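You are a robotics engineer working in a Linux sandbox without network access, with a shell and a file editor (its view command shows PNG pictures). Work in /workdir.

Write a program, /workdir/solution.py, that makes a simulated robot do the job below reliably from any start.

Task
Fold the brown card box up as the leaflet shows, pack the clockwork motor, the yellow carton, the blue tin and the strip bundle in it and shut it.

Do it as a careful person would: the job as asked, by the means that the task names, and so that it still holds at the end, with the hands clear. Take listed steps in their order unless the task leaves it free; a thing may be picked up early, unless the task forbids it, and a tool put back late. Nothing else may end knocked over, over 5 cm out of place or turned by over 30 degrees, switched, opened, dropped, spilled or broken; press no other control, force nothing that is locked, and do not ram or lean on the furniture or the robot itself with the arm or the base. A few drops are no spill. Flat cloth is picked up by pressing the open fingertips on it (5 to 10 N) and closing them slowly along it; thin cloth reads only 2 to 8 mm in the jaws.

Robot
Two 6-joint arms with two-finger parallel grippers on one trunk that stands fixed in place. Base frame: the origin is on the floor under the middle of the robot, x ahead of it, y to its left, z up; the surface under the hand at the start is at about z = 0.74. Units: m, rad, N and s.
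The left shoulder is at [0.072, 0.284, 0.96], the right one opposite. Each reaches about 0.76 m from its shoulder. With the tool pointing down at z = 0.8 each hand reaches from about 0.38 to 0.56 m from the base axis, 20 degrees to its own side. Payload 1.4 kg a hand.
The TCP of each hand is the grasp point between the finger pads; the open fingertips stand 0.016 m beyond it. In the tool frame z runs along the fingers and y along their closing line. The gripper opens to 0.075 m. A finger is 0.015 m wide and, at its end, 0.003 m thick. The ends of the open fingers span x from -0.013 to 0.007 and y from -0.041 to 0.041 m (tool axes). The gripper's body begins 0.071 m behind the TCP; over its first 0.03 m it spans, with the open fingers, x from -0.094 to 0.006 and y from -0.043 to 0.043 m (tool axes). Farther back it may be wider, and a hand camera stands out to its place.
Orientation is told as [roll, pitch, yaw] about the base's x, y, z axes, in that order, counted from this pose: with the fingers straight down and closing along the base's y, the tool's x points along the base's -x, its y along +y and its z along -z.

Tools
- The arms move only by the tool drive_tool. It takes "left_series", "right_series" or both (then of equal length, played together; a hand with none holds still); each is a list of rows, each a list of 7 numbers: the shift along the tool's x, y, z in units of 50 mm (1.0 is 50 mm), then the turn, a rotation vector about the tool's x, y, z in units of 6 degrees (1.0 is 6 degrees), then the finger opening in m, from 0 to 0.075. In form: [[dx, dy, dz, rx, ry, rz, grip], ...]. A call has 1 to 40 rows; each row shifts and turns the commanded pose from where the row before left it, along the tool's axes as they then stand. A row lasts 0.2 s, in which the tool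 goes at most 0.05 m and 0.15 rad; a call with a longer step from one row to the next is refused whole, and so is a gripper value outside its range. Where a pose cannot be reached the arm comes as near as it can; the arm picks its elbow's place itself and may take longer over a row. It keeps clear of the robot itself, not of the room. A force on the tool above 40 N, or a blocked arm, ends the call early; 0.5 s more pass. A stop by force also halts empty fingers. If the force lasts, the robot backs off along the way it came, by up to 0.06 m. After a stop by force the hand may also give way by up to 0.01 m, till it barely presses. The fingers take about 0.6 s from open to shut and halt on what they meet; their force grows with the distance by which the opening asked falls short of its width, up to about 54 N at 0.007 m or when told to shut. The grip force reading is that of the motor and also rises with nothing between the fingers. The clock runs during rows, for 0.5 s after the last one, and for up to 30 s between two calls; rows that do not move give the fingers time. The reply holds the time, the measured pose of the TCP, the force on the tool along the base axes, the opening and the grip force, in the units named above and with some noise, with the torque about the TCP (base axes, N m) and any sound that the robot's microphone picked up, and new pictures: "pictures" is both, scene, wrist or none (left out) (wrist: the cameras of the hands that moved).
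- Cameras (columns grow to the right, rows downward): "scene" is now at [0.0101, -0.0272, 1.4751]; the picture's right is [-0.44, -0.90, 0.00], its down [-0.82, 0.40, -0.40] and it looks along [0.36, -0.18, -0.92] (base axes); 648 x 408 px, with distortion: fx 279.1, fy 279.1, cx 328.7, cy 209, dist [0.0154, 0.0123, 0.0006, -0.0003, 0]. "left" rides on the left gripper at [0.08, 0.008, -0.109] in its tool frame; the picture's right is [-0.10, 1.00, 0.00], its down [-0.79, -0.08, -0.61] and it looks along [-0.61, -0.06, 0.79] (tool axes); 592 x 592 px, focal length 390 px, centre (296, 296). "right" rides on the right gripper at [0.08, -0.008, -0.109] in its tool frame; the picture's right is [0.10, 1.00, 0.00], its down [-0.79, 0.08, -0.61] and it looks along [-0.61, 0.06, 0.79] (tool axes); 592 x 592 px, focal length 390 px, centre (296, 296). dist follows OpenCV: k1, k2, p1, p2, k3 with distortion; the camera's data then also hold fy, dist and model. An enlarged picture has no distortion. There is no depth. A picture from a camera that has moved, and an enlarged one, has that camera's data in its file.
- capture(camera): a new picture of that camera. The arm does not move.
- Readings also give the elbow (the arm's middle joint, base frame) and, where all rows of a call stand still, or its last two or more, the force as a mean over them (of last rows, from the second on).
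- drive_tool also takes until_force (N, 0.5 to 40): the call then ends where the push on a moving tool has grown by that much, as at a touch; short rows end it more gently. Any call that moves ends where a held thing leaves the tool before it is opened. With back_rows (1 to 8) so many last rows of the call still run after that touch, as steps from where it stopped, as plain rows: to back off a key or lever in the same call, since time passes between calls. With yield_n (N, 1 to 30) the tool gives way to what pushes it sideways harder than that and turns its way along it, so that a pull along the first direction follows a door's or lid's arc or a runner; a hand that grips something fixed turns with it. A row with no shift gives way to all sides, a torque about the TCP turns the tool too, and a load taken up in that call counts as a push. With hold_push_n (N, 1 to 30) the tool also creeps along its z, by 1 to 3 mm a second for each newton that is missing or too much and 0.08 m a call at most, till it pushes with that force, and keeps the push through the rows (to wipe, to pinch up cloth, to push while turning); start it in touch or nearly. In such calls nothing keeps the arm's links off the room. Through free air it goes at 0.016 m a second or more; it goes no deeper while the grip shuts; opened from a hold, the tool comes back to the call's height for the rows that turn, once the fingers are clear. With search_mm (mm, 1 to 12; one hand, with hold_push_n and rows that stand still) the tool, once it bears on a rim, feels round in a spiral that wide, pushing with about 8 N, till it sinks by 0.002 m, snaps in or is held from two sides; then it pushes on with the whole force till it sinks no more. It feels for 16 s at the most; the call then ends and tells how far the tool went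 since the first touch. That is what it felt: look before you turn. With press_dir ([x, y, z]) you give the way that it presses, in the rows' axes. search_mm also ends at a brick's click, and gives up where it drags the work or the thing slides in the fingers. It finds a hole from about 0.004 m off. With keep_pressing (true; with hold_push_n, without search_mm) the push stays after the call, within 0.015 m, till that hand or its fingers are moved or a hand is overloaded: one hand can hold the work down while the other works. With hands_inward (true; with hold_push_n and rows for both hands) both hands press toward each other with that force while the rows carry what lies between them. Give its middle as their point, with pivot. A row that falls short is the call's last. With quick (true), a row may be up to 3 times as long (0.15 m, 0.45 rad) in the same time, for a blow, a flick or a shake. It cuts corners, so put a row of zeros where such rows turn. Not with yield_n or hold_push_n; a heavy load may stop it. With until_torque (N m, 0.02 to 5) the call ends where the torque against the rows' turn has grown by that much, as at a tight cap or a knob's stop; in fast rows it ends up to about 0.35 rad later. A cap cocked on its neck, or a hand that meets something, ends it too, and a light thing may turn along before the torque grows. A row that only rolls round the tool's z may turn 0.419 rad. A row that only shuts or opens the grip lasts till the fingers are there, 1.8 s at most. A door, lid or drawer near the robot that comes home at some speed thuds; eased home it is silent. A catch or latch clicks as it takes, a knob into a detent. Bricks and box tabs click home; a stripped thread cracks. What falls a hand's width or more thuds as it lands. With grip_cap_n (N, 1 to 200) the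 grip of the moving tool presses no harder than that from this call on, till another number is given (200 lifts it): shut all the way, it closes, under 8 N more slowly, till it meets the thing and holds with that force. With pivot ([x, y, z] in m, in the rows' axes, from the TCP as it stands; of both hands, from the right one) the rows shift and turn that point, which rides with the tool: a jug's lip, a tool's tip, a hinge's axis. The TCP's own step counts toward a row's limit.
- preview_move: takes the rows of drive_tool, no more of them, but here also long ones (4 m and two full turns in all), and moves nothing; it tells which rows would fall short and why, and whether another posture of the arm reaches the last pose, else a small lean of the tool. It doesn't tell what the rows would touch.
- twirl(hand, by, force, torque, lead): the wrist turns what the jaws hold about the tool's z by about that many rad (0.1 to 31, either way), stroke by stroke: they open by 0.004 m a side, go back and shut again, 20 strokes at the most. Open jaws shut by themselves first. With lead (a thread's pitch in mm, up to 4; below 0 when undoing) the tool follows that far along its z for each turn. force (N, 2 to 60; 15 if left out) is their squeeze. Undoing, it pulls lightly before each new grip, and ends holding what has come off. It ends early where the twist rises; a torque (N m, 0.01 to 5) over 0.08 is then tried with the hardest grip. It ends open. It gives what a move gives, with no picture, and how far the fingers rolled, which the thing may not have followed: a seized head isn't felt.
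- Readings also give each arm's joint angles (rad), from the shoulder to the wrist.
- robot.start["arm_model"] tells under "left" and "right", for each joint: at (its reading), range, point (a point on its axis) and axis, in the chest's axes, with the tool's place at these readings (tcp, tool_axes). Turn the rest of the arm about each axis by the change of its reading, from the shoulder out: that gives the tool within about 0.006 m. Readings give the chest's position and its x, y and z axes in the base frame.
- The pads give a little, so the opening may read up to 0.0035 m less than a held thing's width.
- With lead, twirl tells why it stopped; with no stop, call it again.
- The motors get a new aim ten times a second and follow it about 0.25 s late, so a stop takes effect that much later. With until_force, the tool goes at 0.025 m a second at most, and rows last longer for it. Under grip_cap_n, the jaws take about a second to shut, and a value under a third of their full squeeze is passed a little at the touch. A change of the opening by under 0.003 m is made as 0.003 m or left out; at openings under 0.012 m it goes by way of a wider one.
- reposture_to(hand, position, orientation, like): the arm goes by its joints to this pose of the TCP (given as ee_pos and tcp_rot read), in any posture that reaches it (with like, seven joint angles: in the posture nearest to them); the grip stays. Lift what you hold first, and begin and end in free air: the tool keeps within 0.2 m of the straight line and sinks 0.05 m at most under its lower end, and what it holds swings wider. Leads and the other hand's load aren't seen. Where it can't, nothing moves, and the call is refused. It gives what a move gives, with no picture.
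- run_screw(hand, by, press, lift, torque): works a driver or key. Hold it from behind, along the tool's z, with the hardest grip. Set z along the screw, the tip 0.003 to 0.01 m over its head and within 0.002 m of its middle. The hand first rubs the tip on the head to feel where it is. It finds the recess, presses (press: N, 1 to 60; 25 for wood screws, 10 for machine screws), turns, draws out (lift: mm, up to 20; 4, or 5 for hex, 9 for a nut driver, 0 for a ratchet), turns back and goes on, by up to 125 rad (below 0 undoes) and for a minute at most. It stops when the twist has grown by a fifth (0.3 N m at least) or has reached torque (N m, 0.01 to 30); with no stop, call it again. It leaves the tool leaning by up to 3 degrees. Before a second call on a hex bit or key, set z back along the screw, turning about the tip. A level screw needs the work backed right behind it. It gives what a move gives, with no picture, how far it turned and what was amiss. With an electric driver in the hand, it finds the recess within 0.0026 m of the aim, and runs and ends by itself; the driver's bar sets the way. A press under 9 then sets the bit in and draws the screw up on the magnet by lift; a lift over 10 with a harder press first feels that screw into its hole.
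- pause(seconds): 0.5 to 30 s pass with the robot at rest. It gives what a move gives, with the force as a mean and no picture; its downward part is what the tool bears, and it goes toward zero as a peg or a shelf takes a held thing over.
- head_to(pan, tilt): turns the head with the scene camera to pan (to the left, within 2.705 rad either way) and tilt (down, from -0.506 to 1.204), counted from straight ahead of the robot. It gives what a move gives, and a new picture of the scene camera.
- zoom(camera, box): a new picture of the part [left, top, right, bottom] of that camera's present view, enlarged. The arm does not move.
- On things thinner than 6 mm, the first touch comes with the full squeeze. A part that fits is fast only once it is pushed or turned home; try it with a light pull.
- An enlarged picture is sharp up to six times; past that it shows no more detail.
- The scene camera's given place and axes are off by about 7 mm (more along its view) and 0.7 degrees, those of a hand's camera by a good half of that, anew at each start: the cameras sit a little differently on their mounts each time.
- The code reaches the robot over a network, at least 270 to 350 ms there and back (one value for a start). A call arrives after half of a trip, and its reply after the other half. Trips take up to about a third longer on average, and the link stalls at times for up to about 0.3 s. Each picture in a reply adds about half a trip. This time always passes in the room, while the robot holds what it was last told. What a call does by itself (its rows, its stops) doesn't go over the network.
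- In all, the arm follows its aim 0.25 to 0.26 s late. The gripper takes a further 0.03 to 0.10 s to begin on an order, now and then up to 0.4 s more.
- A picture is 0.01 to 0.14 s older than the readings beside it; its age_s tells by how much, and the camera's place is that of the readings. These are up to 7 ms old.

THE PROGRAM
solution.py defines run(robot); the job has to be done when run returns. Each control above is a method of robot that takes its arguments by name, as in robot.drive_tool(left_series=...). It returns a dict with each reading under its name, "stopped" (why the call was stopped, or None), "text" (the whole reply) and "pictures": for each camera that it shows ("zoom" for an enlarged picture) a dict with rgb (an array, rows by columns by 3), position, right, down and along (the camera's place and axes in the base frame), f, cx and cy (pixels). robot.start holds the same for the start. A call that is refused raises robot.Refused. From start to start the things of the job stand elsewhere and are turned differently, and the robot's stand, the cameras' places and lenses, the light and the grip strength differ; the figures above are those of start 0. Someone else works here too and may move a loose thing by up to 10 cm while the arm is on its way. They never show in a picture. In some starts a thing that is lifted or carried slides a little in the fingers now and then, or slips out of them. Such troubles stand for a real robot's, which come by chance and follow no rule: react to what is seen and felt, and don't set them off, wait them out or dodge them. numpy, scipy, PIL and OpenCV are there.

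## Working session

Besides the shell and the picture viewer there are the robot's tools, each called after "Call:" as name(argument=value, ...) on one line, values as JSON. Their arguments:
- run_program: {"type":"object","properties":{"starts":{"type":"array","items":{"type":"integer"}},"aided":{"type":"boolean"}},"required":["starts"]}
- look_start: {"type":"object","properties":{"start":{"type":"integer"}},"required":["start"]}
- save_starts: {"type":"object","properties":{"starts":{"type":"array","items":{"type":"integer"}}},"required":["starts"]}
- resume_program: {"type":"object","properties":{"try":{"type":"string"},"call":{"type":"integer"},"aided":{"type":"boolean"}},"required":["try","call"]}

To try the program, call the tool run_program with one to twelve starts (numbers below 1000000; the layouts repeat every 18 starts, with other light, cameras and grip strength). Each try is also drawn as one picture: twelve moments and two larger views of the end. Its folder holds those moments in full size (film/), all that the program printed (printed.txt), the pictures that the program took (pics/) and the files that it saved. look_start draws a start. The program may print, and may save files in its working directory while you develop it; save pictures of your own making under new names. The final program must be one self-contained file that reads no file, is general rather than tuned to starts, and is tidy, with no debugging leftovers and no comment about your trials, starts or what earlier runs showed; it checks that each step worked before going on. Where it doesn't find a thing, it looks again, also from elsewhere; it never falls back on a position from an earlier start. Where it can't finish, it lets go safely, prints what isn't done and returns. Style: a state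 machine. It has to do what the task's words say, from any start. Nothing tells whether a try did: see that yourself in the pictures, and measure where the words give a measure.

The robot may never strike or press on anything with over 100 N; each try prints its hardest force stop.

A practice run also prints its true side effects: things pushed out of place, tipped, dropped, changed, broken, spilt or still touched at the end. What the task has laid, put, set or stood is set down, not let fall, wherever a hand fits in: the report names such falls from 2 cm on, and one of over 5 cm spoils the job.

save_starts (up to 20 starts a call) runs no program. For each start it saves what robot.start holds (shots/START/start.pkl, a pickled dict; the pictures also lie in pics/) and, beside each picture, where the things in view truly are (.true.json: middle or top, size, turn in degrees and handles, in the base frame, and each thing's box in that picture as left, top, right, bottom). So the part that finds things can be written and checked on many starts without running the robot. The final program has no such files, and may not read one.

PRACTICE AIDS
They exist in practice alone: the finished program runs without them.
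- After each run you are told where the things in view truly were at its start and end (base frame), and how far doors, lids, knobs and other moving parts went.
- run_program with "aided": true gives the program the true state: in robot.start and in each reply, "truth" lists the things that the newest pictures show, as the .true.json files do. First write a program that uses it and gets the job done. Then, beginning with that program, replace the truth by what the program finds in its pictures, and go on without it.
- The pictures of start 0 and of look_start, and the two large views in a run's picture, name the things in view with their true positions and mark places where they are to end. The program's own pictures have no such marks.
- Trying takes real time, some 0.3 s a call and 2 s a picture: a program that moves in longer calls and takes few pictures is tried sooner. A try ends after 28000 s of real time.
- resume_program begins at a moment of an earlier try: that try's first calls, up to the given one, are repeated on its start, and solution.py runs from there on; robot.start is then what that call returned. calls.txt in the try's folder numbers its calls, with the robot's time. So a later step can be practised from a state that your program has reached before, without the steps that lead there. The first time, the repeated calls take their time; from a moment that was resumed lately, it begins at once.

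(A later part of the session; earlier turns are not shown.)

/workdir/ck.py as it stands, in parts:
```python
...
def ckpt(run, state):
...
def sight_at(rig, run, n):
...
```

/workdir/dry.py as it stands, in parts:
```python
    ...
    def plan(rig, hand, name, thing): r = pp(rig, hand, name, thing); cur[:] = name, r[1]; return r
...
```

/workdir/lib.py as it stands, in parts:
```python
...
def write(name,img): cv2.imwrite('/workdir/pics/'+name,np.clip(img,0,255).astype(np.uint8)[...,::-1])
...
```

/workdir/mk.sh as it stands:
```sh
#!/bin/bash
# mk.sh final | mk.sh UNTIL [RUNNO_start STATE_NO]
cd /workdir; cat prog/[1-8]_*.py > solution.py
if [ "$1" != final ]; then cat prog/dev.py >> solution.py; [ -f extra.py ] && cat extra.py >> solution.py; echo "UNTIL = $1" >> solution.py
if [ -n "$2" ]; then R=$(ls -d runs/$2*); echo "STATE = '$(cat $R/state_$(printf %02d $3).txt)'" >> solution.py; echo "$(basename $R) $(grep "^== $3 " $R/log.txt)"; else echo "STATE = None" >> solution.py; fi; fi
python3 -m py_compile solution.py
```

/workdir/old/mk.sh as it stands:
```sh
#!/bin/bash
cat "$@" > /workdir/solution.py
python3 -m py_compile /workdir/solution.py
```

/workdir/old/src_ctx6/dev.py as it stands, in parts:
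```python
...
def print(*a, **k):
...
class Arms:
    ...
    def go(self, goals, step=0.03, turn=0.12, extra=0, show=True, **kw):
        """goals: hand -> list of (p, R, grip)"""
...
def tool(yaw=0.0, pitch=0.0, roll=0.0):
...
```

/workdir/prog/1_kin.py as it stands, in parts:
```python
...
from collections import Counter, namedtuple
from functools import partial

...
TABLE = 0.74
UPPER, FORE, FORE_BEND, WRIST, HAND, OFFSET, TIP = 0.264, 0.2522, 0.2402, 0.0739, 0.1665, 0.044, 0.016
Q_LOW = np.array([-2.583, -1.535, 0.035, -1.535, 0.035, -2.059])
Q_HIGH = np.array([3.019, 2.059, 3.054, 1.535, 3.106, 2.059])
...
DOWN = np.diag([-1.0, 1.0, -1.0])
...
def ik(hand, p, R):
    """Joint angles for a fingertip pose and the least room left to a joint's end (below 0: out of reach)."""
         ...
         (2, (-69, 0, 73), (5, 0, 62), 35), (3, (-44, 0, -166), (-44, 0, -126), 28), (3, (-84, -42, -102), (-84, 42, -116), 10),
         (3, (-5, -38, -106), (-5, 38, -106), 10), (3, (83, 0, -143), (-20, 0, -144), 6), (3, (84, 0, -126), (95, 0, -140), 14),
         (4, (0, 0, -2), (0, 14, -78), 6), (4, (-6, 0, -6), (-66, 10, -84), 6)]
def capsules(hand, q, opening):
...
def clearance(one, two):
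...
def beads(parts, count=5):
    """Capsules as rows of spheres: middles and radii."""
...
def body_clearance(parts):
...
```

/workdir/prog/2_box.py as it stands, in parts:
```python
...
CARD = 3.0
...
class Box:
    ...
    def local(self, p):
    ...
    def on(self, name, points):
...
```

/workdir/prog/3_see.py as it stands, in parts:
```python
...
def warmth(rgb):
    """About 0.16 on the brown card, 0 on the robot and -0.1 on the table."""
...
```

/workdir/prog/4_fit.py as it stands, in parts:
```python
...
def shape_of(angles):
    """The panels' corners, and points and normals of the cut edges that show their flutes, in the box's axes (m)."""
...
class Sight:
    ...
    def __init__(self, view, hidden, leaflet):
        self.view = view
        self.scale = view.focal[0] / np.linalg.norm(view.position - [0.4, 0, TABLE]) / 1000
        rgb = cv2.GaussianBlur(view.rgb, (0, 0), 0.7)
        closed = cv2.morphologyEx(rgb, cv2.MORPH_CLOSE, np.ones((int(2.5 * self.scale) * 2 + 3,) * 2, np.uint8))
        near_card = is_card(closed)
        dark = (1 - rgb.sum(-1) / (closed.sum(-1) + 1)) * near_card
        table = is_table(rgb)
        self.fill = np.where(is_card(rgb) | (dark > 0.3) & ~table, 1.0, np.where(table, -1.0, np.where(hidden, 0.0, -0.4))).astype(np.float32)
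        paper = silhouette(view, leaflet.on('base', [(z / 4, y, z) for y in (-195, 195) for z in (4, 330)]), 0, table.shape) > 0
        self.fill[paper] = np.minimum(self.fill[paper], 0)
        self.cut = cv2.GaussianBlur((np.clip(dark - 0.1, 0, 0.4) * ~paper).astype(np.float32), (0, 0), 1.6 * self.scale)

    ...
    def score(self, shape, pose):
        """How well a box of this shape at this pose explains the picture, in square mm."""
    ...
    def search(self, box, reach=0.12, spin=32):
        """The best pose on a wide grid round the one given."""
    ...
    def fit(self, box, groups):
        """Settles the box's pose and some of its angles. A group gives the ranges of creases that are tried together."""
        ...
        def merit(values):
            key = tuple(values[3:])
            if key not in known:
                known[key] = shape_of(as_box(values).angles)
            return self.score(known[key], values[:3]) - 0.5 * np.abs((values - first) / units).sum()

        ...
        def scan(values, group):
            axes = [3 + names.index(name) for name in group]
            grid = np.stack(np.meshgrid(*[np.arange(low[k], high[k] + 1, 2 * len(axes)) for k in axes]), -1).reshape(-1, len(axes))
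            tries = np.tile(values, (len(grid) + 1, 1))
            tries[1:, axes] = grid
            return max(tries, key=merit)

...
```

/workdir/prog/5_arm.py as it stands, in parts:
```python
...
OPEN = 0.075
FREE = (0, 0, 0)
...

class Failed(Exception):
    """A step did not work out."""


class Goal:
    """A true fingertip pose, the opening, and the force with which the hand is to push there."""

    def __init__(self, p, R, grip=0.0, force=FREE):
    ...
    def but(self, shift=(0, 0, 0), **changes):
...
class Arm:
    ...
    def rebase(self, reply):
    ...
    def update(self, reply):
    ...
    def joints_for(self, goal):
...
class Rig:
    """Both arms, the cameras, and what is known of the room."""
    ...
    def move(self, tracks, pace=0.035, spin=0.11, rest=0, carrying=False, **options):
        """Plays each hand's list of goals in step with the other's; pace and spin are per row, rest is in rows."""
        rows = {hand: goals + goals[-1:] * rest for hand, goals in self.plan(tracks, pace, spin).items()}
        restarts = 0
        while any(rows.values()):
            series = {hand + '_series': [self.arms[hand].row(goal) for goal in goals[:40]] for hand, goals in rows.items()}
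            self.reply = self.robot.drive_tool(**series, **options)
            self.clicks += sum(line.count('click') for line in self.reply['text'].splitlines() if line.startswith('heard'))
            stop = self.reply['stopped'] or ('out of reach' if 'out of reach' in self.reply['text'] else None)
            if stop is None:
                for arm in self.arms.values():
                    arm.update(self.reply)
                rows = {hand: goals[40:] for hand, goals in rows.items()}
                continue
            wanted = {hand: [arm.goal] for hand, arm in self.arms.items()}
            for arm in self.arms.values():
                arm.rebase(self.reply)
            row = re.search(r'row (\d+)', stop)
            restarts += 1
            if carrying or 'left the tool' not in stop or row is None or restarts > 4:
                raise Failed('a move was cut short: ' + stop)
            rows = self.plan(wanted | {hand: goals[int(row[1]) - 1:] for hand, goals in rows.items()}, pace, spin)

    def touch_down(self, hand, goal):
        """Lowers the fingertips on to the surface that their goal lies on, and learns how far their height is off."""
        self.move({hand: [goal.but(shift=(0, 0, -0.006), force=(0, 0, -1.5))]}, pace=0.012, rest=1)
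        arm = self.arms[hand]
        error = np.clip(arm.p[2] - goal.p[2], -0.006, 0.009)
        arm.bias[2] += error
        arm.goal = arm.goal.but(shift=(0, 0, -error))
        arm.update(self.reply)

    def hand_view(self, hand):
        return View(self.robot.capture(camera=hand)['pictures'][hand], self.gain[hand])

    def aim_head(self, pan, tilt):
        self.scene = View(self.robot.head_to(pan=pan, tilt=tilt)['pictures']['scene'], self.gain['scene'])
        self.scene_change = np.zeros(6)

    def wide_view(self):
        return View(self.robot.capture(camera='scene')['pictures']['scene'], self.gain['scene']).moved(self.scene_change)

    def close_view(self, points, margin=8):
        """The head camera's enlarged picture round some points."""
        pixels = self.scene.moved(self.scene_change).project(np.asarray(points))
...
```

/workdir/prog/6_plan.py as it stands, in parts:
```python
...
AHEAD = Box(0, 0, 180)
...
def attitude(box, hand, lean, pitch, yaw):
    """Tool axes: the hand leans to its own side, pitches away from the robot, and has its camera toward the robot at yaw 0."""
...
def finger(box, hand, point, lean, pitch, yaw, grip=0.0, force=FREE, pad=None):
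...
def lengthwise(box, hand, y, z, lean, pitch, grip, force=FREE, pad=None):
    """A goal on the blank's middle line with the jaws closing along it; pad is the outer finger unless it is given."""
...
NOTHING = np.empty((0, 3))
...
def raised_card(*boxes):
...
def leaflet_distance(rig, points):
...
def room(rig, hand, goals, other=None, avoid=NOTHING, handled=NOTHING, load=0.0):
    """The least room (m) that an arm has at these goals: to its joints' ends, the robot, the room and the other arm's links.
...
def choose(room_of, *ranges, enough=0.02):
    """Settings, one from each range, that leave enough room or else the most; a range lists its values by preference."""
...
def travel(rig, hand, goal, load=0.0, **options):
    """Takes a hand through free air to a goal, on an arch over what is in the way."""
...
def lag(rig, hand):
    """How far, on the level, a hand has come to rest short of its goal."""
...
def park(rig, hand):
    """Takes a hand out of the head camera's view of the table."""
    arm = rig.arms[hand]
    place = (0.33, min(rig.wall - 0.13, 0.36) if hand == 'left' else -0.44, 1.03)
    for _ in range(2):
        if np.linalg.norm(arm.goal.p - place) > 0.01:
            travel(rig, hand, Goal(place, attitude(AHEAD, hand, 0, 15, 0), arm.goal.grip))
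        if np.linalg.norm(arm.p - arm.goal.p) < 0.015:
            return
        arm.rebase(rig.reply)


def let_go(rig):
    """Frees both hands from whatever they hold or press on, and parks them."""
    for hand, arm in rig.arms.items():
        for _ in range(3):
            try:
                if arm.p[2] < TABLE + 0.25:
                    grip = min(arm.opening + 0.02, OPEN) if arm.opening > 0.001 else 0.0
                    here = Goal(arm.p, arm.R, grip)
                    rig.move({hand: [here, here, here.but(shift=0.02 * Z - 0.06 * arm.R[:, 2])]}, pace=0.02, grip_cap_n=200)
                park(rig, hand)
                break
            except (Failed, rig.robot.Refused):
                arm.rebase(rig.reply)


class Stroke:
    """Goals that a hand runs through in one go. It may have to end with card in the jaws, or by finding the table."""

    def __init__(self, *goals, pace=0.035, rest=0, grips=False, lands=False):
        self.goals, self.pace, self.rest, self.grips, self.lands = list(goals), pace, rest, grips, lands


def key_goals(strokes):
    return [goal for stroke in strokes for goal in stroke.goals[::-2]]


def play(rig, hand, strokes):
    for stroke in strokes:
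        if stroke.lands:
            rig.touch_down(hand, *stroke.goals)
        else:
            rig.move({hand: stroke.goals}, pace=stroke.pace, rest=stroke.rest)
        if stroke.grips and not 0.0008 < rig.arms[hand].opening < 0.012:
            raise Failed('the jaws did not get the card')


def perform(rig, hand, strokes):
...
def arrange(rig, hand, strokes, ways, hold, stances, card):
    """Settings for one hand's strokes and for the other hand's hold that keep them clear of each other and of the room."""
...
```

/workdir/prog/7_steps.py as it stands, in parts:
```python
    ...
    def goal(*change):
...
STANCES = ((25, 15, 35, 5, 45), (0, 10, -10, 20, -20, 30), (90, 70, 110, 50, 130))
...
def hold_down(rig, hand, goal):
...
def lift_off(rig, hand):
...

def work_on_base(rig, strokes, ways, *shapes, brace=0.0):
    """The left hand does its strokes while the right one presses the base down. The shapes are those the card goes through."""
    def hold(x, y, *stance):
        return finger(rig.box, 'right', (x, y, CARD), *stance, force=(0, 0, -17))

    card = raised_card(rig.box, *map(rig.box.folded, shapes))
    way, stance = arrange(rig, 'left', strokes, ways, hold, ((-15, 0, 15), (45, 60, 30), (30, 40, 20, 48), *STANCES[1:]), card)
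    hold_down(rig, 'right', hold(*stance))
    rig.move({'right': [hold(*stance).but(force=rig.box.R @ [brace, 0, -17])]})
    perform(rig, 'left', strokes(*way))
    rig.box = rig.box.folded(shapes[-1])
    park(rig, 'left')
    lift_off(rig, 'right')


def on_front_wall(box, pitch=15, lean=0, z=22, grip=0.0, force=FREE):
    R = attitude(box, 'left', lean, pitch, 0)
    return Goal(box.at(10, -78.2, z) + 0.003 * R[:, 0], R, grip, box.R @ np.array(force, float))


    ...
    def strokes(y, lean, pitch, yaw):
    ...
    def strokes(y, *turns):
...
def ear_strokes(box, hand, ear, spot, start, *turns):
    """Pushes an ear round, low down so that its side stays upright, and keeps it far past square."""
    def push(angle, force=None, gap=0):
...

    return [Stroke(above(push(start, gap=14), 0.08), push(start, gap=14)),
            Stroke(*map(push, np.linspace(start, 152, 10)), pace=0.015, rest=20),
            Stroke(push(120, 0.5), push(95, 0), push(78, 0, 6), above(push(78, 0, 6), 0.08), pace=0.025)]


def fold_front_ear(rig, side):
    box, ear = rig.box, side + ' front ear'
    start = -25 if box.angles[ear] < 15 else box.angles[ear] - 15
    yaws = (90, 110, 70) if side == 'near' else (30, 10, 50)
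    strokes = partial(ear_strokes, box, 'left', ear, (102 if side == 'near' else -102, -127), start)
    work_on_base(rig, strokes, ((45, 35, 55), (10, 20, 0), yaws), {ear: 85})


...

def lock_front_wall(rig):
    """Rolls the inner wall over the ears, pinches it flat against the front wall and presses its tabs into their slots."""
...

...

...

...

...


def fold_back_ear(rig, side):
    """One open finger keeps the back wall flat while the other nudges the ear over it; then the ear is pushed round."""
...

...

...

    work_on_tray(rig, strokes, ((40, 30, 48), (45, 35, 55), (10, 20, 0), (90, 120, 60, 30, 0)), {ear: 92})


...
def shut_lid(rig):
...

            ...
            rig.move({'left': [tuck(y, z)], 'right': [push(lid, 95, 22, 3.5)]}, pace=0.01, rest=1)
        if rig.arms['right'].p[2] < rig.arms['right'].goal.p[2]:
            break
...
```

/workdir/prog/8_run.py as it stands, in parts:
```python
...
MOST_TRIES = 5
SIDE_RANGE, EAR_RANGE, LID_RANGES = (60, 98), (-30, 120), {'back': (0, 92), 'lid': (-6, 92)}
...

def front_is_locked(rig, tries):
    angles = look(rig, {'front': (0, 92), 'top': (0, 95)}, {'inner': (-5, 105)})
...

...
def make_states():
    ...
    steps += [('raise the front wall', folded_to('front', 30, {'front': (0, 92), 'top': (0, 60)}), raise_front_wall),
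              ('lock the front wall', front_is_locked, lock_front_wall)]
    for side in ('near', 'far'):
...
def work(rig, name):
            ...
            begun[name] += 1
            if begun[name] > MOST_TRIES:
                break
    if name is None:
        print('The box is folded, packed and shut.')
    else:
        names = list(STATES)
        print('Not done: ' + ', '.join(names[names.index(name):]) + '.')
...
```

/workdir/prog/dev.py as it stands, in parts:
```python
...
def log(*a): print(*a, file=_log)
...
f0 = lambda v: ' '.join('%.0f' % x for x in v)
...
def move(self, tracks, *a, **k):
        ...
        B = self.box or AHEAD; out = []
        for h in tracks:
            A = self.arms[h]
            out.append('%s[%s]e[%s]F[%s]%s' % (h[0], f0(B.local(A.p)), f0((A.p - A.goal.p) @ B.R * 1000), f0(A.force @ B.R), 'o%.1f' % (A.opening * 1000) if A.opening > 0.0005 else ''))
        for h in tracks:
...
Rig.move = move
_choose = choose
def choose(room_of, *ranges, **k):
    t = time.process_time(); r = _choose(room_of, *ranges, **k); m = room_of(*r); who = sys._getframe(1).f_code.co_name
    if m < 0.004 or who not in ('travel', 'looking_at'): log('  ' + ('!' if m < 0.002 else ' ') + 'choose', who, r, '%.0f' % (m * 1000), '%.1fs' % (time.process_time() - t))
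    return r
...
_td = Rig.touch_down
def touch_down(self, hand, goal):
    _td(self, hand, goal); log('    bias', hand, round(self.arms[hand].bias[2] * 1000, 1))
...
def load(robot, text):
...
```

View /workdir/pics/a.png

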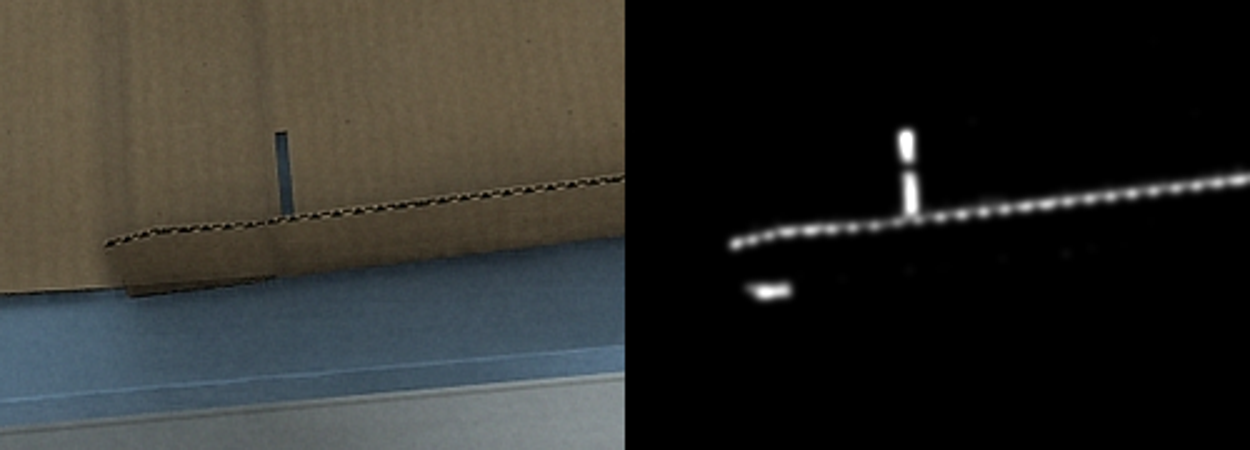

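```bash
cd /workdir && python3 - <<'E'
def sub(p, old, new, n=1):
    s=open(p).read(); assert s.count(old)>=1, (p, old[:60]); open(p,'w').write(s.replace(old,new) if n==0 else s.replace(old,new,n))
def between(p, a, b, new):
    s=open(p).read(); i=s.index(a); j=s.index(b,i); open(p,'w').write(s[:i]+new+s[j:])
open('ed.py','w').write('''def sub(p, old, new, n=1):
    p='/workdir/prog/'+p; s=open(p).read(); assert s.count(old)>=1, (p, old[:60]); open(p,'w').write(s.replace(old,new) if n==0 else s.replace(old,new,n))
def between(p, a, b, new):
    p='/workdir/prog/'+p; s=open(p).read(); i=s.index(a); j=s.index(b,i); open(p,'w').write(s[:i]+new+s[j:])
''')
from ed import *
sub('1_kin.py', "(3, (84, 0, -126), (95, 0, -140), 14)", "(3, (84, 0, -126), (95, 0, -140), 21)")
sub('4_fit.py', "        self.cut = cv2.GaussianBlur((np.clip(dark - 0.1, 0, 0.4) * ~paper)", "        slots = ndimage.binary_dilation(near_card & (warmth(rgb) < -0.02) & (rgb.sum(-1) > 0.5 * closed.sum(-1)), iterations=2)\n        self.cut = cv2.GaussianBlur((np.clip(dark - 0.1, 0, 0.4) * ~paper * ~slots)")
sub('4_fit.py', "- 0.5 * np.abs((values - first) / units).sum()", "- 0.25 * np.abs((values - first) / units).sum()")
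between('5_arm.py', "        while any(rows.values()):", "    def touch_down", '''        while any(rows.values()):
            stop = self.drive({hand: goals[:40] for hand, goals in rows.items()}, options)
            if stop is None:
                rows = {hand: goals[40:] for hand, goals in rows.items()}
                continue
            row = re.search(r'row (\\d+)', stop)
            restarts += 1
            if carrying or 'left the tool' not in stop or row is None or restarts > 4:
                raise Failed('a move was cut short: ' + stop)
            rows = self.plan({hand: goals[int(row[1]) - 1:] for hand, goals in rows.items()}, pace, spin)

    def drive(self, rows, options):
        """One call of the arms' tool. Tells why it was cut short, if it was: the hands that moved then aim at where they are."""
        before = {hand: (arm.command, arm.goal) for hand, arm in self.arms.items()}
        series = {hand + '_series': [self.arms[hand].row(goal) for goal in goals] for hand, goals in rows.items()}
        try:
            self.reply = self.robot.drive_tool(**series, **options)
        except self.robot.Refused as refusal:
            for hand, arm in self.arms.items():
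                arm.command, arm.goal = before[hand]
            raise Failed(f'a move was refused: {refusal}') from refusal
        self.clicks += sum(line.count('click') for line in self.reply['text'].splitlines() if line.startswith('heard'))
        stop = self.reply['stopped'] or ('out of reach' if 'out of reach' in self.reply['text'] else None)
        for hand, arm in self.arms.items():
            (arm.rebase if stop and hand in rows else arm.update)(self.reply)
        return stop

    def settle(self, hand):
        """Gives a free arm its command as a whole pose, which clears what stops and long sums of steps have left in it."""
        arm = self.arms[hand]
        p, R = arm.command
        try:
            self.reply = self.robot.reposture_to(hand=hand, position=list(map(float, p - TIP * R[:, 2])),
                                                 orientation=list(map(float, Rot.from_matrix(R @ DOWN).as_euler('xyz'))),
                                                 like=list(self.reply[hand + '_joint angles']))
        except self.robot.Refused:
            arm.rebase(self.reply)
        arm.update(self.reply)

''')
between('6_plan.py', "    for _ in range(2):\n        if np.linalg.norm(arm.goal.p - place)", "class Stroke", '''    for _ in range(2):
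        if np.linalg.norm(arm.goal.p - place) < 0.01:
            return
        travel(rig, hand, Goal(place, attitude(AHEAD, hand, 0, 15, 0), arm.goal.grip))
        rig.settle(hand)


def let_go(rig):
    """Frees both hands from whatever they hold or press on, and parks them."""
    for hand, arm in rig.arms.items():
        for _ in range(3):
            try:
                if arm.p[2] < TABLE + 0.25:
                    grip = min(arm.opening + 0.02, OPEN) if arm.opening > 0.001 else 0.0
                    here = Goal(arm.p, arm.R, grip)
                    rig.move({hand: [here, here, here.but(shift=0.02 * Z - 0.06 * arm.R[:, 2])]}, pace=0.02, grip_cap_n=200)
                park(rig, hand)
                break
            except Failed as trouble:
                print(f'letting go: {trouble}')


''')
between('6_plan.py', "class Stroke", "def key_goals", '''class Stroke:
    """Goals that a hand runs through in one go. It may have to end at its goal, with card in the jaws, or by finding the table."""

    def __init__(self, *goals, pace=0.035, rest=0, arrives=False, grips=False, lands=False):
        self.goals, self.pace, self.rest = list(goals), pace, rest
        self.arrives, self.grips, self.lands = arrives, grips, lands


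''')
sub('6_plan.py', "        if stroke.grips and not", "        if stroke.arrives and np.linalg.norm(lag(rig, hand)) > 0.03:\n            raise Failed('the hand was held up on its way')\n        if stroke.grips and not")
between('7_steps.py', "def work_on_base", "def on_front_wall", '''@contextmanager
def base_held(rig, strokes, ways, *shapes, brace=0.0):
    """The right hand presses the base down. Yields the settings for the left one's strokes, which take the card through the shapes."""
    def hold(x, y, *stance):
        return finger(rig.box, 'right', (x, y, CARD), *stance, force=(0, 0, -17))

    card = raised_card(rig.box, *map(rig.box.folded, shapes))
    way, stance = arrange(rig, 'left', strokes, ways, hold, ((-15, 0, 15), (45, 60, 30), (30, 40, 20, 48), *STANCES[1:]), card)
    hold_down(rig, 'right', hold(*stance))
    if brace:
        rig.move({'right': [hold(*stance).but(force=rig.box.R @ [brace, 0, -17])]})
    yield way
    rig.box = rig.box.folded(shapes[-1])
    park(rig, 'left')
    lift_off(rig, 'right')


def work_on_base(rig, strokes, ways, *shapes, brace=0.0):
    with base_held(rig, strokes, ways, *shapes, brace=brace) as way:
        perform(rig, 'left', strokes(*way))


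''')
sub('1_kin.py', "from functools import partial", "from contextlib import contextmanager\nfrom functools import partial")
sub('7_steps.py', "pace=0.015, rest=20),\n            Stroke(push(120, 0.5)", "pace=0.015, rest=20, arrives=True),\n            Stroke(push(120, 0.5)")
sub('7_steps.py', '''    yaws = (90, 110, 70) if side == 'near' else (30, 10, 50)
''', '''    ways = ((35, 28, 42), (15, 25, 8), (90, 110, 70)) if side == 'near' else ((45, 38, 52), (10, 20, 0), (30, 10, 50))
''')
sub('7_steps.py', "work_on_base(rig, strokes, ((45, 35, 55), (10, 20, 0), yaws), {ear: 85})", "work_on_base(rig, strokes, ways, {ear: 85})")
sub('7_steps.py', "((40, 30, 48), (45, 35, 55), (10, 20, 0), (90, 120, 60, 30, 0))", "((36, 28, 44), (36, 28, 44), (10, 20, 0), (90, 120, 60, 30, 0))")
between('7_steps.py', "def lock_front_wall", "def fold_back_ear", '''def fold_inner_wall(rig):
    """Rolls the inner wall over the ears and pinches it flat against the front wall, low down where that takes least force."""
    box, arm = rig.box, rig.arms['left']
    rolled = box.angles['top'] + box.angles['inner']
    _, out, up = box.local(box.on('inner', (0, -197 if rolled < 55 else -180, 0)))

    def at(pitch, y, z, lean, grip, force=FREE):
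        return lengthwise(box, 'left', y, z, lean, pitch, grip, force, Y)

    def roll(pitch):
        path = ((55, -120, 90, 20, 0.06, (0, 1, 0)), (55, -85, 95, 15, 0.06, (0, 2, 0)), (55, -58, 86, 10, 0.06, (0, 2, -1)),
                (75, -44, 70, 5, 0.06, (0, 0, -3)), (100, -42, 56, 5, 0.06, (0, -1, -4)), (999, -43, 42, 0, 0.06, (0, -2, -5)),
                (999, -48, 30, 0, 0.055, (0, -3, -5)), (999, -56, 14, 0, 0.04, (0, 0, -8)))
        start = ((out - 25, up + 40, 25), (out - 15, up - 14, 25)) if rolled < 55 else [(max(out, -60) if rolled > 150 else out, z, 10)
                                                                                          for z in (max(up, 60) + 50, max(up, 60) + 10)]
        return [Stroke(*[at(pitch, *k, 0.06) for k in start]), *[Stroke(at(pitch, *k), pace=0.012, rest=1) for most, *k in path if rolled < most]]

    def pinch(pitch, push):
        steps = ((-62, 5, 0, 0.028, (0, 0, -push)), (-66, 4, 0, 0.021, (0, 0, -0.7 * push)), (-70, 4, 0, 0.015, (0, 0, -2)), (-76, 4, 0, 0.0))
        return [Stroke(at(pitch, *k), pace=0.012, rest=3) for k in steps]

    folded = {crease: 90 for crease in ('front', 'top', 'inner', 'near', 'far', 'near front ear', 'far front ear')}
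    with base_held(rig, roll, ((15, 25, 35),), folded) as (pitch,):
        perform(rig, 'left', roll(pitch))
        for push in (10, 16, 22):
            play(rig, 'left', pinch(pitch, push))
            if arm.opening < 0.0115:
                break
        else:
            raise Failed('the inner wall does not go flat')
        play(rig, 'left', [Stroke(at(pitch, -63, 26, 0, 0.03), at(pitch, -63, 100, 0, 0.03), pace=0.02)])


def press_tabs(rig):
    """Presses on the top of the inner wall till its tabs are heard to click into their slots."""
    def press(pitch, yaw, y, z, force=0):
        return finger(rig.box, 'left', (0, y, z), 0, pitch, yaw, force=(0, 0, -force))

    way = choose(lambda *way: room(rig, 'left', [press(*way, -72, 110), press(*way, -72, 58, 30)]), (0, 10, 20), (90, 70, 110))
    press = partial(press, *way)
    perform(rig, 'left', [Stroke(press(-72, 110), press(-72, 72))])
    late, heard = lag(rig, 'left'), rig.clicks
    for y in (-72, -77, -67):
        rig.move({'left': [press(y, *k).but(shift=late) for k in ((70,), (58, 4), (58, 12), (58, 30))]}, pace=0.012, rest=4)
        rig.move({'left': [press(y, 60), press(y, 80)]})
        if rig.clicks > heard:
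            break
    park(rig, 'left')
    if rig.clicks == 0:
        raise Failed('the tabs do not go into their slots', 'fold the inner wall')


''')
sub('5_arm.py', '''class Failed(Exception):
    """A step did not work out."""
''', '''class Failed(Exception):
    """A step did not work out; it may name an earlier state that has to be done again."""

    def __init__(self, why, redo=None):
        super().__init__(why)
        self.redo = redo
''')
sub('8_run.py', "def front_is_locked", "def inner_wall_is_down")
sub('8_run.py', "('lock the front wall', front_is_locked, lock_front_wall)]", "('fold the inner wall', inner_wall_is_down, fold_inner_wall), ('press the tabs home', done_once, press_tabs)]")
sub('8_run.py', '''            if begun[name] > MOST_TRIES:
                break
''', '''            if begun[name] > MOST_TRIES:
                break
            if getattr(trouble, 'redo', None):
                name = trouble.redo
                completed[name] = 0
''')
sub('dev.py', "        for h in tracks:\n            A = self.arms[h]\n            if h + '_ft_force' in self.reply and A.p[2] > 1.0:", "        for h in ():\n            A = self.arms[h]\n            if 0:")
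sub('dev.py', "_choose = choose", '''_settle = Rig.settle
def settle(self, hand):
    A = self.arms[hand]; e0 = A.p - A.goal.p; _settle(self, hand); e = (A.p - A.goal.p) * 1000
    log('  !sync' if np.abs(np.r_[e, e0 * 1000]).max() > 7 else '    s', hand[0], f0(e0 * 1000), '->', f0(e))
Rig.settle = settle
_drive = Rig.drive
def drive(self, rows, options):
    stop = _drive(self, rows, options)
    if stop and 'left the tool' in stop: log('    stop', list(rows), stop[:60])
    return stop
Rig.drive = drive
_choose = choose''')
E
cat dry.py | head -70; python3 -c "
import pickle; d=pickle.load(open('/workdir/shots/0/start.pkl','rb')); print(list(d))"
python3 - <<'E'
from ck import *
for run,st,n,ear in (('066_start2',5,152,'near front ear'),('067_start2',5,173,'near front ear')):
  rig=ckpt(run,st); s=sight_at(rig,run,n); box=rig.box
  sc=[s.score(shape_of(box.angles|{ear:a}),box.pose) for a in range(-30,121,6)]
  print(np.round(np.array(sc)-max(sc)).astype(int).tolist(), s.fit(box.folded({ear:85}),[{'near':SIDE_RANGE,ear:EAR_RANGE}]).angles[ear])
E
```

```text
"""kinematic dry run of the whole program on saved layouts: dry.py LAYOUT..."""
import os, sys, pickle, json, numpy as np
SRC = open('/workdir/solution.py').read()
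def one(s):
    os.makedirs(f'/tmp/dry{s}', exist_ok=True); os.chdir(f'/tmp/dry{s}'); G = {}; exec(SRC, G); Box = G['Box']; log = G['log']
    st = pickle.load(open(f'/workdir/shots/{s}/start.pkl', 'rb')); T = {}
    for cam in ('left', 'right', 'scene'):
        d = json.load(open(f'/workdir/shots/{s}/pics/000_{cam}.true.json')); T |= {t['name']: t for t in (d if isinstance(d, list) else d.get('things', d.get('truth', [])))}
    class Robot:
        start = st; n = 0; t = 0; truth = []
        class Refused(Exception): pass
        def __getattr__(self, name):
            def f(**k):
                self.n += 1; self.t += 0.9 + 0.2 * max([len(v) for kk, v in k.items() if 'series' in kk] or [0])
                r = {'stopped': None, 'text': '', 't': 0, 'pictures': {}}
                for h, a in rig.arms.items():
                    p, R = G['fk'](h, G['ik'](h, np.maximum(a.goal.p, [-9, -9, 0.741]) + a.bias, a.goal.R)[0] - a.offset + a.sag)[:2]
                    r[h + '_ee_pos'] = p - 0.016 * R[:, 2]; r[h + '_tcp_rot'] = G['Rot'].from_matrix(R @ G['DOWN']).as_euler('xyz'); r[h + '_opening'] = max(a.goal.grip, 0.008)
                return r
            return f
    rig = G['Rig'](Robot()); b = T['brown card box']
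    rig.leaflet = G['find_leaflet'](rig.scene, rig.hidden(rig.scene))
    if s == 11: rig.leaflet = Box(0.66, -0.08, 0)
    rig.box = Box(*b['centre'][:2], b['yaw'] % 360)
    dflt = {'clockwork motor': (.6, -.5, 0), 'blue tin': (.55, .25, 0), 'strip bundle': (.4, -.45, 0)}
    rig.things = {n: Box(*T[n]['centre'][:2], T[n]['yaw']) if n in T else Box(*dflt[n]) for n in G['SIZES']}
    G['look'] = lambda rig, *g: rig.box.angles; G['check_unmoved'] = lambda rig: None
    G['find_thing'] = lambda rig, n: rig.things[n]; G['Rig'].hand_view = lambda *a: None; G['Arm'].true_view = lambda *a: None
    G['measure_thing'] = lambda v, n, p: (rig.things[n], 1.0); G['save'] = lambda *a: None
    pp = G['plan_packing']; sd = G['set_down']; cur = []
    def plan(rig, hand, name, thing): r = pp(rig, hand, name, thing); cur[:] = name, r[1]; return r
    def set_down(*a): sd(*a); rig.things[cur[0]] = cur[1]
    G['plan_packing'] = plan; G['set_down'] = set_down
    P = G['Rig'].plan
    def checked(self, tracks, pace, spin):
        rows = P(self, tracks, pace, spin); worst = {}
        n = len(next(iter(rows.values())))
        for k in range(0, n, 2):
            at = {h: rows[h][k] if h in rows else self.arms[h].goal for h in G['HANDS']}; C = {}
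            for h, g in at.items():
                q = self.arms[h].joints_for(g); C[h] = G['capsules'](h, q, g.grip)
                if h not in rows: continue
                lies = G['capsules'](h, G['ik'](h, g.p, g.R)[0], g.grip); m, r = G['beads'](lies[2:])
                lim = np.minimum(q - G['Q_LOW'], G['Q_HIGH'] - q)
                for key, v in (('J%d' % (lim.argmin() + 1), 0.15 * lim.min()), ('reach', 0.15 * G['ik'](h, g.p, g.R)[1] + 0.001), ('body', G['body_clearance'](C[h]) + 0.004), ('leaf', (G['leaflet_distance'](self, m) - r).min()), ('wall', self.wall + .02 - (m[:, 1] + r).max())):
                    worst[h[0] + key] = min(worst.get(h[0] + key, 1), v)
            worst['gap'] = min(worst.get('gap', 1), G['clearance'](C['left'], C['right']) - 0.003)
        bad = {k: round(v * 1000) for k, v in worst.items() if v < 0}
        if bad: log('  !!', bad, 'call', self.robot.n + 1)
        return rows
    G['Rig'].plan = checked
    for h in G['HANDS']: G['park'](rig, h)
    try: G['work'](rig, 'raise the near side')
    except Exception:
        import traceback; log('  !EXC', traceback.format_exc()[-700:])
    out = []; state = ''; poses = {}
    for l in open('log.txt'):
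        if l.startswith('=='): state = l.split()[1]
        elif '!' in l[:4]: out.append(state + ':' + ' '.join(l.split()).replace("'", '').replace('choose ', '')[:int(os.environ.get('W', 110))])
        elif 'turn_tray' in l and '.4' in l or 'turn_tray' in l and '.3' in l: poses['tray'] = l.split('turn_tray')[1].strip()
    return '%d t%.0f n%d %s\n   ' % (s, rig.robot.t, rig.robot.n, poses) + '\n   '.join(out)
if __name__ == '__main__':
    from multiprocessing import Pool
    with Pool(2) as p:
        for r in p.imap(one, [int(a) for a in sys.argv[1:]] or range(18)): print(r)
['stopped', 'text', 't', 'left_ee_pos', 'left_tcp_rot', 'left_ft_force', 'left_wrist_torque', 'left_opening', 'left_grasp_force', 'left_joint angles', 'left_elbow', 'right_ee_pos', 'right_tcp_rot', 'right_ft_force', 'right_wrist_torque', 'right_opening', 'right_grasp_force', 'right_joint angles', 'right_elbow', 'chest position', 'chest axes', 'head pan, tilt', 'pictures', 'arm_model']
[-887, -721, -561, -362, -139, -10, 0, -51, -61, -65, -67, -68, -69, -69, -69, -69, -69, -69, -69, -69, -69, -65, -60, -67, -67, -67] 85.0
[-820, -753, -651, -493, -263, -119, -120, -120, -119, -119, -118, -117, -115, -112, -109, -105, -100, -81, 0, -100, -114, -116, -116, -116, -116, -115] 78.0
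```

```bash
cd /workdir && python3 - <<'E'
from ck import *
rig=ckpt('066_start2',5); s=sight_at(rig,'066_start2',152); box=rig.box; ear='near front ear'
for a in (85,4):
    b=s.fit(box.folded({ear:a}),[{'near':SIDE_RANGE,ear:EAR_RANGE}]); print(b.pose*[1000,1000,1], b.angles['near'], b.angles[ear], s.score(shape_of(b.angles),b.pose))
    print([int(s.score(shape_of(b.angles|{ear:a}),b.pose)-s.score(shape_of(b.angles),b.pose)) for a in range(-6,20,2)])
print({k:v for k,v in box.angles.items() if v})
E
```

```text
[417.805  -7.39  181.725] 86.0 85.0 98887.1913823986
[-69, -9, 32, 58, 97, 104, 68, 40, 25, 17, 13, 10, 8]
[417.805  -7.39  181.725] 86.0 3.0 98994.60565848298
[-177, -117, -75, -48, -10, -3, -38, -66, -81, -89, -94, -97, -99]
{'near': np.float64(86.0), 'near back ear': -18, 'near front ear': np.float64(103.5), 'far': np.float64(89.0), 'far back ear': -18, 'far front ear': -18}
```

```bash
cd /workdir && python3 - <<'E'
from ed import *
sub('4_fit.py', "            grid = np.stack(np.meshgrid(*[np.arange(low[k], high[k] + 1, 2 * len(axes)) for k in axes]), -1).reshape(-1, len(axes))\n",
"            step = 2 * len(axes)\n            spans = [np.arange(low[k] + (values[k] - low[k]) % step, high[k] + 0.1, step) for k in axes]\n            grid = np.stack(np.meshgrid(*spans), -1).reshape(-1, len(axes))\n")
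s=open('dry.py').read()
s=s.replace("r[h + '_opening'] = max(a.goal.grip, 0.008)", "r[h + '_opening'] = max(a.goal.grip, 0.008); r[h + '_joint angles'] = [0] * 7\n                rig.clicks += 1").replace("np.maximum(a.goal.p, [-9, -9, 0.741])", "np.maximum(a.goal.p - 1e-4, [-9, -9, 0.741])")
s=s.replace("G['look'] = lambda rig, *g: rig.box.angles;", "G['look'] = lambda rig, *g: rig.box.angles; G['log'] = log;")
open('dry.py','w').write(s)
E
python3 - <<'E'
from ck import *
rig=ckpt('066_start2',5); s=sight_at(rig,'066_start2',152); box=rig.box; ear='near front ear'
print(s.fit(box.folded({ear:85}),[{'near':SIDE_RANGE,ear:EAR_RANGE}]).angles[ear])
E
./mk.sh 99; OMP_NUM_THREADS=1 W=70 python3 dry.py 2>&1 | grep -v '^The box' | tr '\n' ' ' | sed -E 's/ +/ /g; s/ ([0-9]+ t[0-9]+ n)/\n\1/g'
```

```text
3.0
shut the lid: the flap does not go in shut the lid: the flap does not go in shut the lid: the flap does not go in shut the lid: the flap does not go in shut the lid: the flap does not go in Not done: shut the lid. shut the lid: the flap does not go in shut the lid: the flap does not go in shut the lid: the flap does not go in shut the lid: the flap does not go in shut the lid: the flap does not go in Not done: shut the lid. shut the lid: the flap does not go in shut the lid: the flap does not go in shut the lid: the flap does not go in shut the lid: the flap does not go in shut the lid: the flap does not go in Not done: shut the lid. shut the lid: the flap does not go in shut the lid: the flap does not go in shut the lid: the flap does not go in shut the lid: the flap does not go in shut the lid: the flap does not go in Not done: shut the lid. shut the lid: the flap does not go in shut the lid: the flap does not go in shut the lid: the flap does not go in shut the lid: the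 flap does not go in shut the lid: the flap does not go in Not done: shut the lid. shut the lid: the flap does not go in shut the lid: the flap does not go in shut the lid: the flap does not go in shut the lid: the flap does not go in shut the lid: the flap does not go in Not done: shut the lid. shut the lid: the flap does not go in shut the lid: the flap does not go in shut the lid: the flap does not go in shut the lid: the flap does not go in shut the lid: the flap does not go in Not done: shut the lid. shut the lid: the flap does not go in shut the lid: the flap does not go in shut the lid: the flap does not go in shut the lid: the flap does not go in shut the lid: the flap does not go in Not done: shut the lid. shut the lid: the flap does not go in shut the lid: the flap does not go in shut the lid: the flap does not go in shut the lid: the flap does not go in shut the lid: the flap does not go in Not done: shut the lid. shut the lid: the flap does not go in shut the lid: the flap does not go in shut the lid: the flap does not go in shut the lid: the flap does not go in shut the lid: the flap does not go in Not done: shut the lid. shut the lid: the flap does not go in shut the lid: the flap does not go in shut the lid: the flap does not go in shut the lid: the flap does not go in shut the lid: the flap does not go in Not done: shut the lid. shut the lid: the flap does not go in shut the lid: the flap does not go in shut the lid: the flap does not go in shut the lid: the flap does not go in shut the lid: the flap does not go in Not done: shut the lid. shut the lid: the flap does not go in shut the lid: the flap does not go in shut the lid: the flap does not go in shut the lid: the flap does not go in shut the lid: the flap does not go in Not done: shut the lid. shut the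 lid: the flap does not go in shut the lid: the flap does not go in shut the lid: the flap does not go in shut the lid: the flap does not go in shut the lid: the flap does not go in Not done: shut the lid. shut the lid: the flap does not go in shut the lid: the flap does not go in shut the lid: the flap does not go in shut the lid: the flap does not go in shut the lid: the flap does not go in Not done: shut the lid. shut the lid: the flap does not go in shut the lid: the flap does not go in shut the lid: the flap does not go in shut the lid: the flap does not go in shut the lid: the flap does not go in Not done: shut the lid. shut the lid: the flap does not go in shut the lid: the flap does not go in shut the lid: the flap does not go in shut the lid: the flap does not go in shut the lid: the flap does not go in Not done: shut the lid. shut the lid: the flap does not go in shut the lid: the flap does not go in shut the lid: the flap does not go in shut the lid: the flap does not go in shut the lid: the flap does not go in Not done: shut the lid.
0 t1101 n433 {'tray': '[0.45, 0.1, 160] 4 1.5s'} 1:!arrange [28] -9 0.1s 2:!! {lreach: -26} call 54 22:!FAIL shut the lid the flap does not go in 22:!FAIL shut the lid the flap does not go in 22:!FAIL shut the lid the flap does not go in 22:!FAIL shut the lid the flap does not go in 22:!FAIL shut the lid the flap does not go in
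1 t1102 n431 {'tray': '[0.43, 0.035, 170] 27 0.4s'} 1:!! {rreach: -23} call 8 1:!arrange [35] 1 0.1s 22:!FAIL shut the lid the flap does not go in 22:!FAIL shut the lid the flap does not go in 22:!FAIL shut the lid the flap does not go in 22:!FAIL shut the lid the flap does not go in 22:!FAIL shut the lid the flap does not go in
2 t1127 n442 {'tray': '[0.43, 0.035, 170] 27 0.4s'} 1:!arrange [35] 1 0.1s 2:!! {lreach: -10} call 52 19:!pack left [ 690. 99. -100.] None (90, -48, 0) 43 42 345 room 3 1 0.3s 22:!FAIL shut the lid the flap does not go in 22:!FAIL shut the lid the flap does not go in 22:!FAIL shut the lid the flap does not go in 22:!FAIL shut the lid the flap does not go in 22:!FAIL shut the lid the flap does not go in
3 t1133 n445 {'tray': '[0.43, 0.035, 170] 27 0.4s'} 1:!arrange [35] 1 0.1s 8:!arrange [25] -1 0.1s 22:!FAIL shut the lid the flap does not go in 22:!FAIL shut the lid the flap does not go in 22:!FAIL shut the lid the flap does not go in 22:!FAIL shut the lid the flap does not go in 22:!FAIL shut the lid the flap does not go in
4 t1097 n431 {'tray': '[0.45, 0.035, 160] 8 0.7s'} 2:!! {lreach: -8} call 41 13:!arrange [25] -1 0.1s 22:!FAIL shut the lid the flap does not go in 22:!FAIL shut the lid the flap does not go in 22:!FAIL shut the lid the flap does not go in 22:!FAIL shut the lid the flap does not go in 22:!FAIL shut the lid the flap does not go in
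5 t1097 n432 {'tray': '[0.43, 0.035, 170] 27 0.4s'} 22:!FAIL shut the lid the flap does not go in 22:!FAIL shut the lid the flap does not go in 22:!FAIL shut the lid the flap does not go in 22:!FAIL shut the lid the flap does not go in 22:!FAIL shut the lid the flap does not go in
6 t1091 n432 {'tray': '[0.43, 0.035, 170] 21 0.4s'} 1:!arrange [35] 1 0.1s 22:!FAIL shut the lid the flap does not go in 22:!FAIL shut the lid the flap does not go in 22:!FAIL shut the lid the flap does not go in 22:!FAIL shut the lid the flap does not go in 22:!FAIL shut the lid the flap does not go in
7 t1092 n431 {'tray': '[0.43, 0.035, 170] 27 0.4s'} 2:!! {lreach: -2} call 41 22:!FAIL shut the lid the flap does not go in 22:!FAIL shut the lid the flap does not go in 22:!FAIL shut the lid the flap does not go in 22:!FAIL shut the lid the flap does not go in 22:!FAIL shut the lid the flap does not go in
8 t1091 n433 {} 1:!arrange [35] -7 0.1s 4:!arrange [35, 8, 70] 2 0.3s 14:!turn_tray [0.37, 0.035, 170] -6 1.7s 22:!FAIL shut the lid the flap does not go in 22:!FAIL shut the lid the flap does not go in 22:!FAIL shut the lid the flap does not go in 22:!FAIL shut the lid the flap does not go in 22:!FAIL shut the lid the flap does not go in
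9 t1096 n433 {'tray': '[0.43, 0.035, 170] 24 0.4s'} 2:!! {lreach: -25} call 43 16:!! {rleaf: -12} call 247 21:!travel [0.06, 0, 0] -6 0.4s 22:!FAIL shut the lid the flap does not go in 22:!FAIL shut the lid the flap does not go in 22:!FAIL shut the lid the flap does not go in 22:!FAIL shut the lid the flap does not go in 22:!FAIL shut the lid the flap does not go in
10 t1114 n433 {'tray': '[0.41, 0.035, 170] 25 0.9s'} 2:!! {lreach: -26} call 43 15:!! {rJ6: -11, rreach: -10} call 229 22:!FAIL shut the lid the flap does not go in 22:!FAIL shut the lid the flap does not go in 22:!FAIL shut the lid the flap does not go in 22:!FAIL shut the lid the flap does not go in 22:!FAIL shut the lid the flap does not go in
11 t1096 n433 {'tray': '[0.43, 0.035, 170] 27 0.4s'} 1:!arrange [35] 1 0.1s 22:!FAIL shut the lid the flap does not go in 22:!FAIL shut the lid the flap does not go in 22:!FAIL shut the lid the flap does not go in 22:!FAIL shut the lid the flap does not go in 22:!FAIL shut the lid the flap does not go in
12 t1092 n431 {'tray': '[0.43, 0.035, 170] 27 0.4s'} 1:!arrange [35] 1 0.1s 22:!FAIL shut the lid the flap does not go in 22:!FAIL shut the lid the flap does not go in 22:!FAIL shut the lid the flap does not go in 22:!FAIL shut the lid the flap does not go in 22:!FAIL shut the lid the flap does not go in
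13 t1156 n456 {'tray': '[0.39, 0.035, 170] 14 0.9s'} 1:!arrange [28] -6 0.1s 4:!arrange [35, 8, 90] -10 0.2s 4:!! {lbody: -6} call 92 4:!! {lbody: -4} call 93 5:!arrange [38, 20, 50] -1 0.2s 15:!! {rJ6: -1} call 252 22:!FAIL shut the lid the flap does not go in 22:!FAIL shut the lid the flap does not go in 22:!FAIL shut the lid the flap does not go in 22:!FAIL shut the lid the flap does not go in 22:!FAIL shut the lid the flap does not go in
14 t1128 n442 {'tray': '[0.43, 0.035, 170] 22 0.4s'} 1:!arrange [35] 1 0.1s 22:!FAIL shut the lid the flap does not go in 22:!FAIL shut the lid the flap does not go in 22:!FAIL shut the lid the flap does not go in 22:!FAIL shut the lid the flap does not go in 22:!FAIL shut the lid the flap does not go in
15 t1100 n431 {'tray': '[0.45, 0.035, 160] 8 0.7s'} 22:!FAIL shut the lid the flap does not go in 22:!FAIL shut the lid the flap does not go in 22:!FAIL shut the lid the flap does not go in 22:!FAIL shut the lid the flap does not go in 22:!FAIL shut the lid the flap does not go in
16 t1156 n456 {} 1:!arrange [42] -6 0.1s 1:!! {rbody: -2} call 36 1:!! {rbody: -1} call 37 4:!arrange [35, 8, 90] -10 0.2s 4:!! {lbody: -5} call 92 4:!! {lbody: -3} call 93 14:!turn_tray [0.43, 0.07, 160] -17 1.2s 16:!arrange [8, 0, 55] -1 0.1s 16:!! {rleaf: -1} call 269 16:!! {rleaf: -23} call 270 21:!pack right [ 198. -368. -123.] None (180, 16, 8) 36 -34 330 room -5 8 22:!FAIL shut the lid the flap does not go in 22:!FAIL shut the lid the flap does not go in 22:!FAIL shut the lid the flap does not go in 22:!FAIL shut the lid the flap does not go in 22:!FAIL shut the lid the flap does not go in
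17 t1100 n432 {'tray': '[0.43, 0.035, 170] 21 0.4s'} 1:!arrange [35] 1 0.1s 18:!travel [0.1, 0, 0] -2 0.3s 22:!FAIL shut the lid the flap does not go in 22:!FAIL shut the lid the flap does not go in 22:!FAIL shut the lid the flap does not go in 22:!FAIL shut the lid the flap does not go in 22:!FAIL shut the lid the flap does not go in 
```

```bash
cd /workdir && python3 - <<'E'
from ed import *
sub('7_steps.py', "if rig.arms['right'].p[2] < rig.arms['right'].goal.p[2]:", "if rig.arms['right'].p[2] < rig.arms['right'].goal.p[2] + 0.001:")
sub('6_plan.py', "    return [goal for stroke in strokes for goal in stroke.goals[::-2]]", "    return strokes[0].goals[:1] + [goal for stroke in strokes for goal in stroke.goals[::-2]]")
sub('dev.py', "def choose(room_of, *ranges, **k):\n    t = time.process_time(); r = _choose(room_of, *ranges, **k); m = room_of(*r); who = sys._getframe(1).f_code.co_name\n",
'''_room = room; WHY = None
def room(rig, hand, goals, other=None, avoid=NOTHING, handled=NOTHING, load=0.0):
    v = _room(rig, hand, goals, other, avoid, handled, load)
    if WHY is not None:
        arm = rig.arms[hand]
        for k, g in enumerate(goals):
            told, (lies, play) = arm.joints_for(g), ik(hand, g.p, g.R); lim = np.minimum(told - Q_LOW, Q_HIGH - told); T, L = capsules(hand, told, g.grip), capsules(hand, lies, g.grip)
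            (b, r), (w, z) = beads(L[2:-4]), beads(L[2:], 9)
            d = {'J%d' % (lim.argmin() + 1): .15 * lim.min(), 'play': .15 * play, 'bend': .15 * (told[2] - FORE_BEND - .15), 'body': min(body_clearance(T), body_clearance(L)), 'low': (b[:, 2] - r).min() - TABLE - .005,
                 'wall': rig.wall + .02 - (b[:, 1] + r).max(), 'leaf': (leaflet_distance(rig, w) - z).min(), 'avoid': (cKDTree(avoid).query(w, distance_upper_bound=.09)[0] - z).min(), 'arm': 1 if other is None else clearance(np.vstack([T, L]), other) - .01}
            n = min(d, key=d.get); WHY.append((d[n], '%s%s@%d' % (hand[0], n, k)))
    return v
def choose(room_of, *ranges, **k):
    global WHY
    t = time.process_time(); r = _choose(room_of, *ranges, **k); WHY = []; m = room_of(*r); who = sys._getframe(1).f_code.co_name + (':' + min(WHY)[1] if WHY and m < 0.004 else ''); WHY = None
''')
E
./mk.sh 99; cat > dry.sh <<'E'
#!/bin/bash
cd /workdir; OMP_NUM_THREADS=1 W=${W:-70} python3 dry.py "$@" 2>&1 | grep -v '^The box' | tr '\n' ' ' | sed -E "s/ +/ /g; s/ ([0-9]+ t[0-9]+ n)/\n\1/g; s/ [0-9.]+s//g; s/'tray': //g"; echo
E
chmod +x dry.sh; ./dry.sh 0 1 4 8 9 10 13 16
```

```text
0 t904 n343 {'[0.41, 0.0, 160] 7'} 1:!arrange:rbody@14 [28] -9 22:!arrange:rbody@0 [12, 50] -2
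1 t886 n330 {'[0.43, 0.035, 160] 31'} 1:!! {rreach: -23} call 8 1:!arrange:rbody@14 [35] 1
4 t880 n330 {'[0.43, 0.1, 160] 23'} 13:!arrange:ravoid@4 [25] -1
8 t875 n332 {'[0.41, 0.035, 160] 15'} 1:!arrange:rbody@14 [35] -7 4:!arrange:lbody@1 [35, 8, 70] 2 22:!arrange:rbody@0 [12, 50] -2
9 t883 n332 {'[0.43, 0.035, 160] 31'}
10 t898 n332 {'[0.43, 0.035, 160] 30'}
13 t939 n355 {':rbody@12 [0.39, 0.035, 160] 2'} 1:!arrange:rbody@14 [28] -6 4:!arrange:lbody@1 [35, 8, 90] -10 4:!! {lbody: -6} call 92 4:!! {lbody: -4} call 93 5:!arrange:lleaf@1 [38, 20, 50] -1 22:!arrange:rbody@0 [12, 50] -18 22:!! {rbody: -14} call 341 22:!! {rbody: -6} call 342
16 t941 n355 {} 1:!arrange:rbody@14 [42] -6 1:!! {rbody: -2} call 36 1:!! {rbody: -1} call 37 4:!arrange:lbody@1 [35, 8, 90] -10 4:!! {lbody: -5} call 92 4:!! {lbody: -3} call 93 14:!turn_tray:rbody@12 [0.41, 0.035, 160] 2 21:!pack right [ 198. -368. -123.] None (180, 16, 8) 36 42 30 room -5 8 0 22:!arrange:rbody@0 [12, 50] -2 
```

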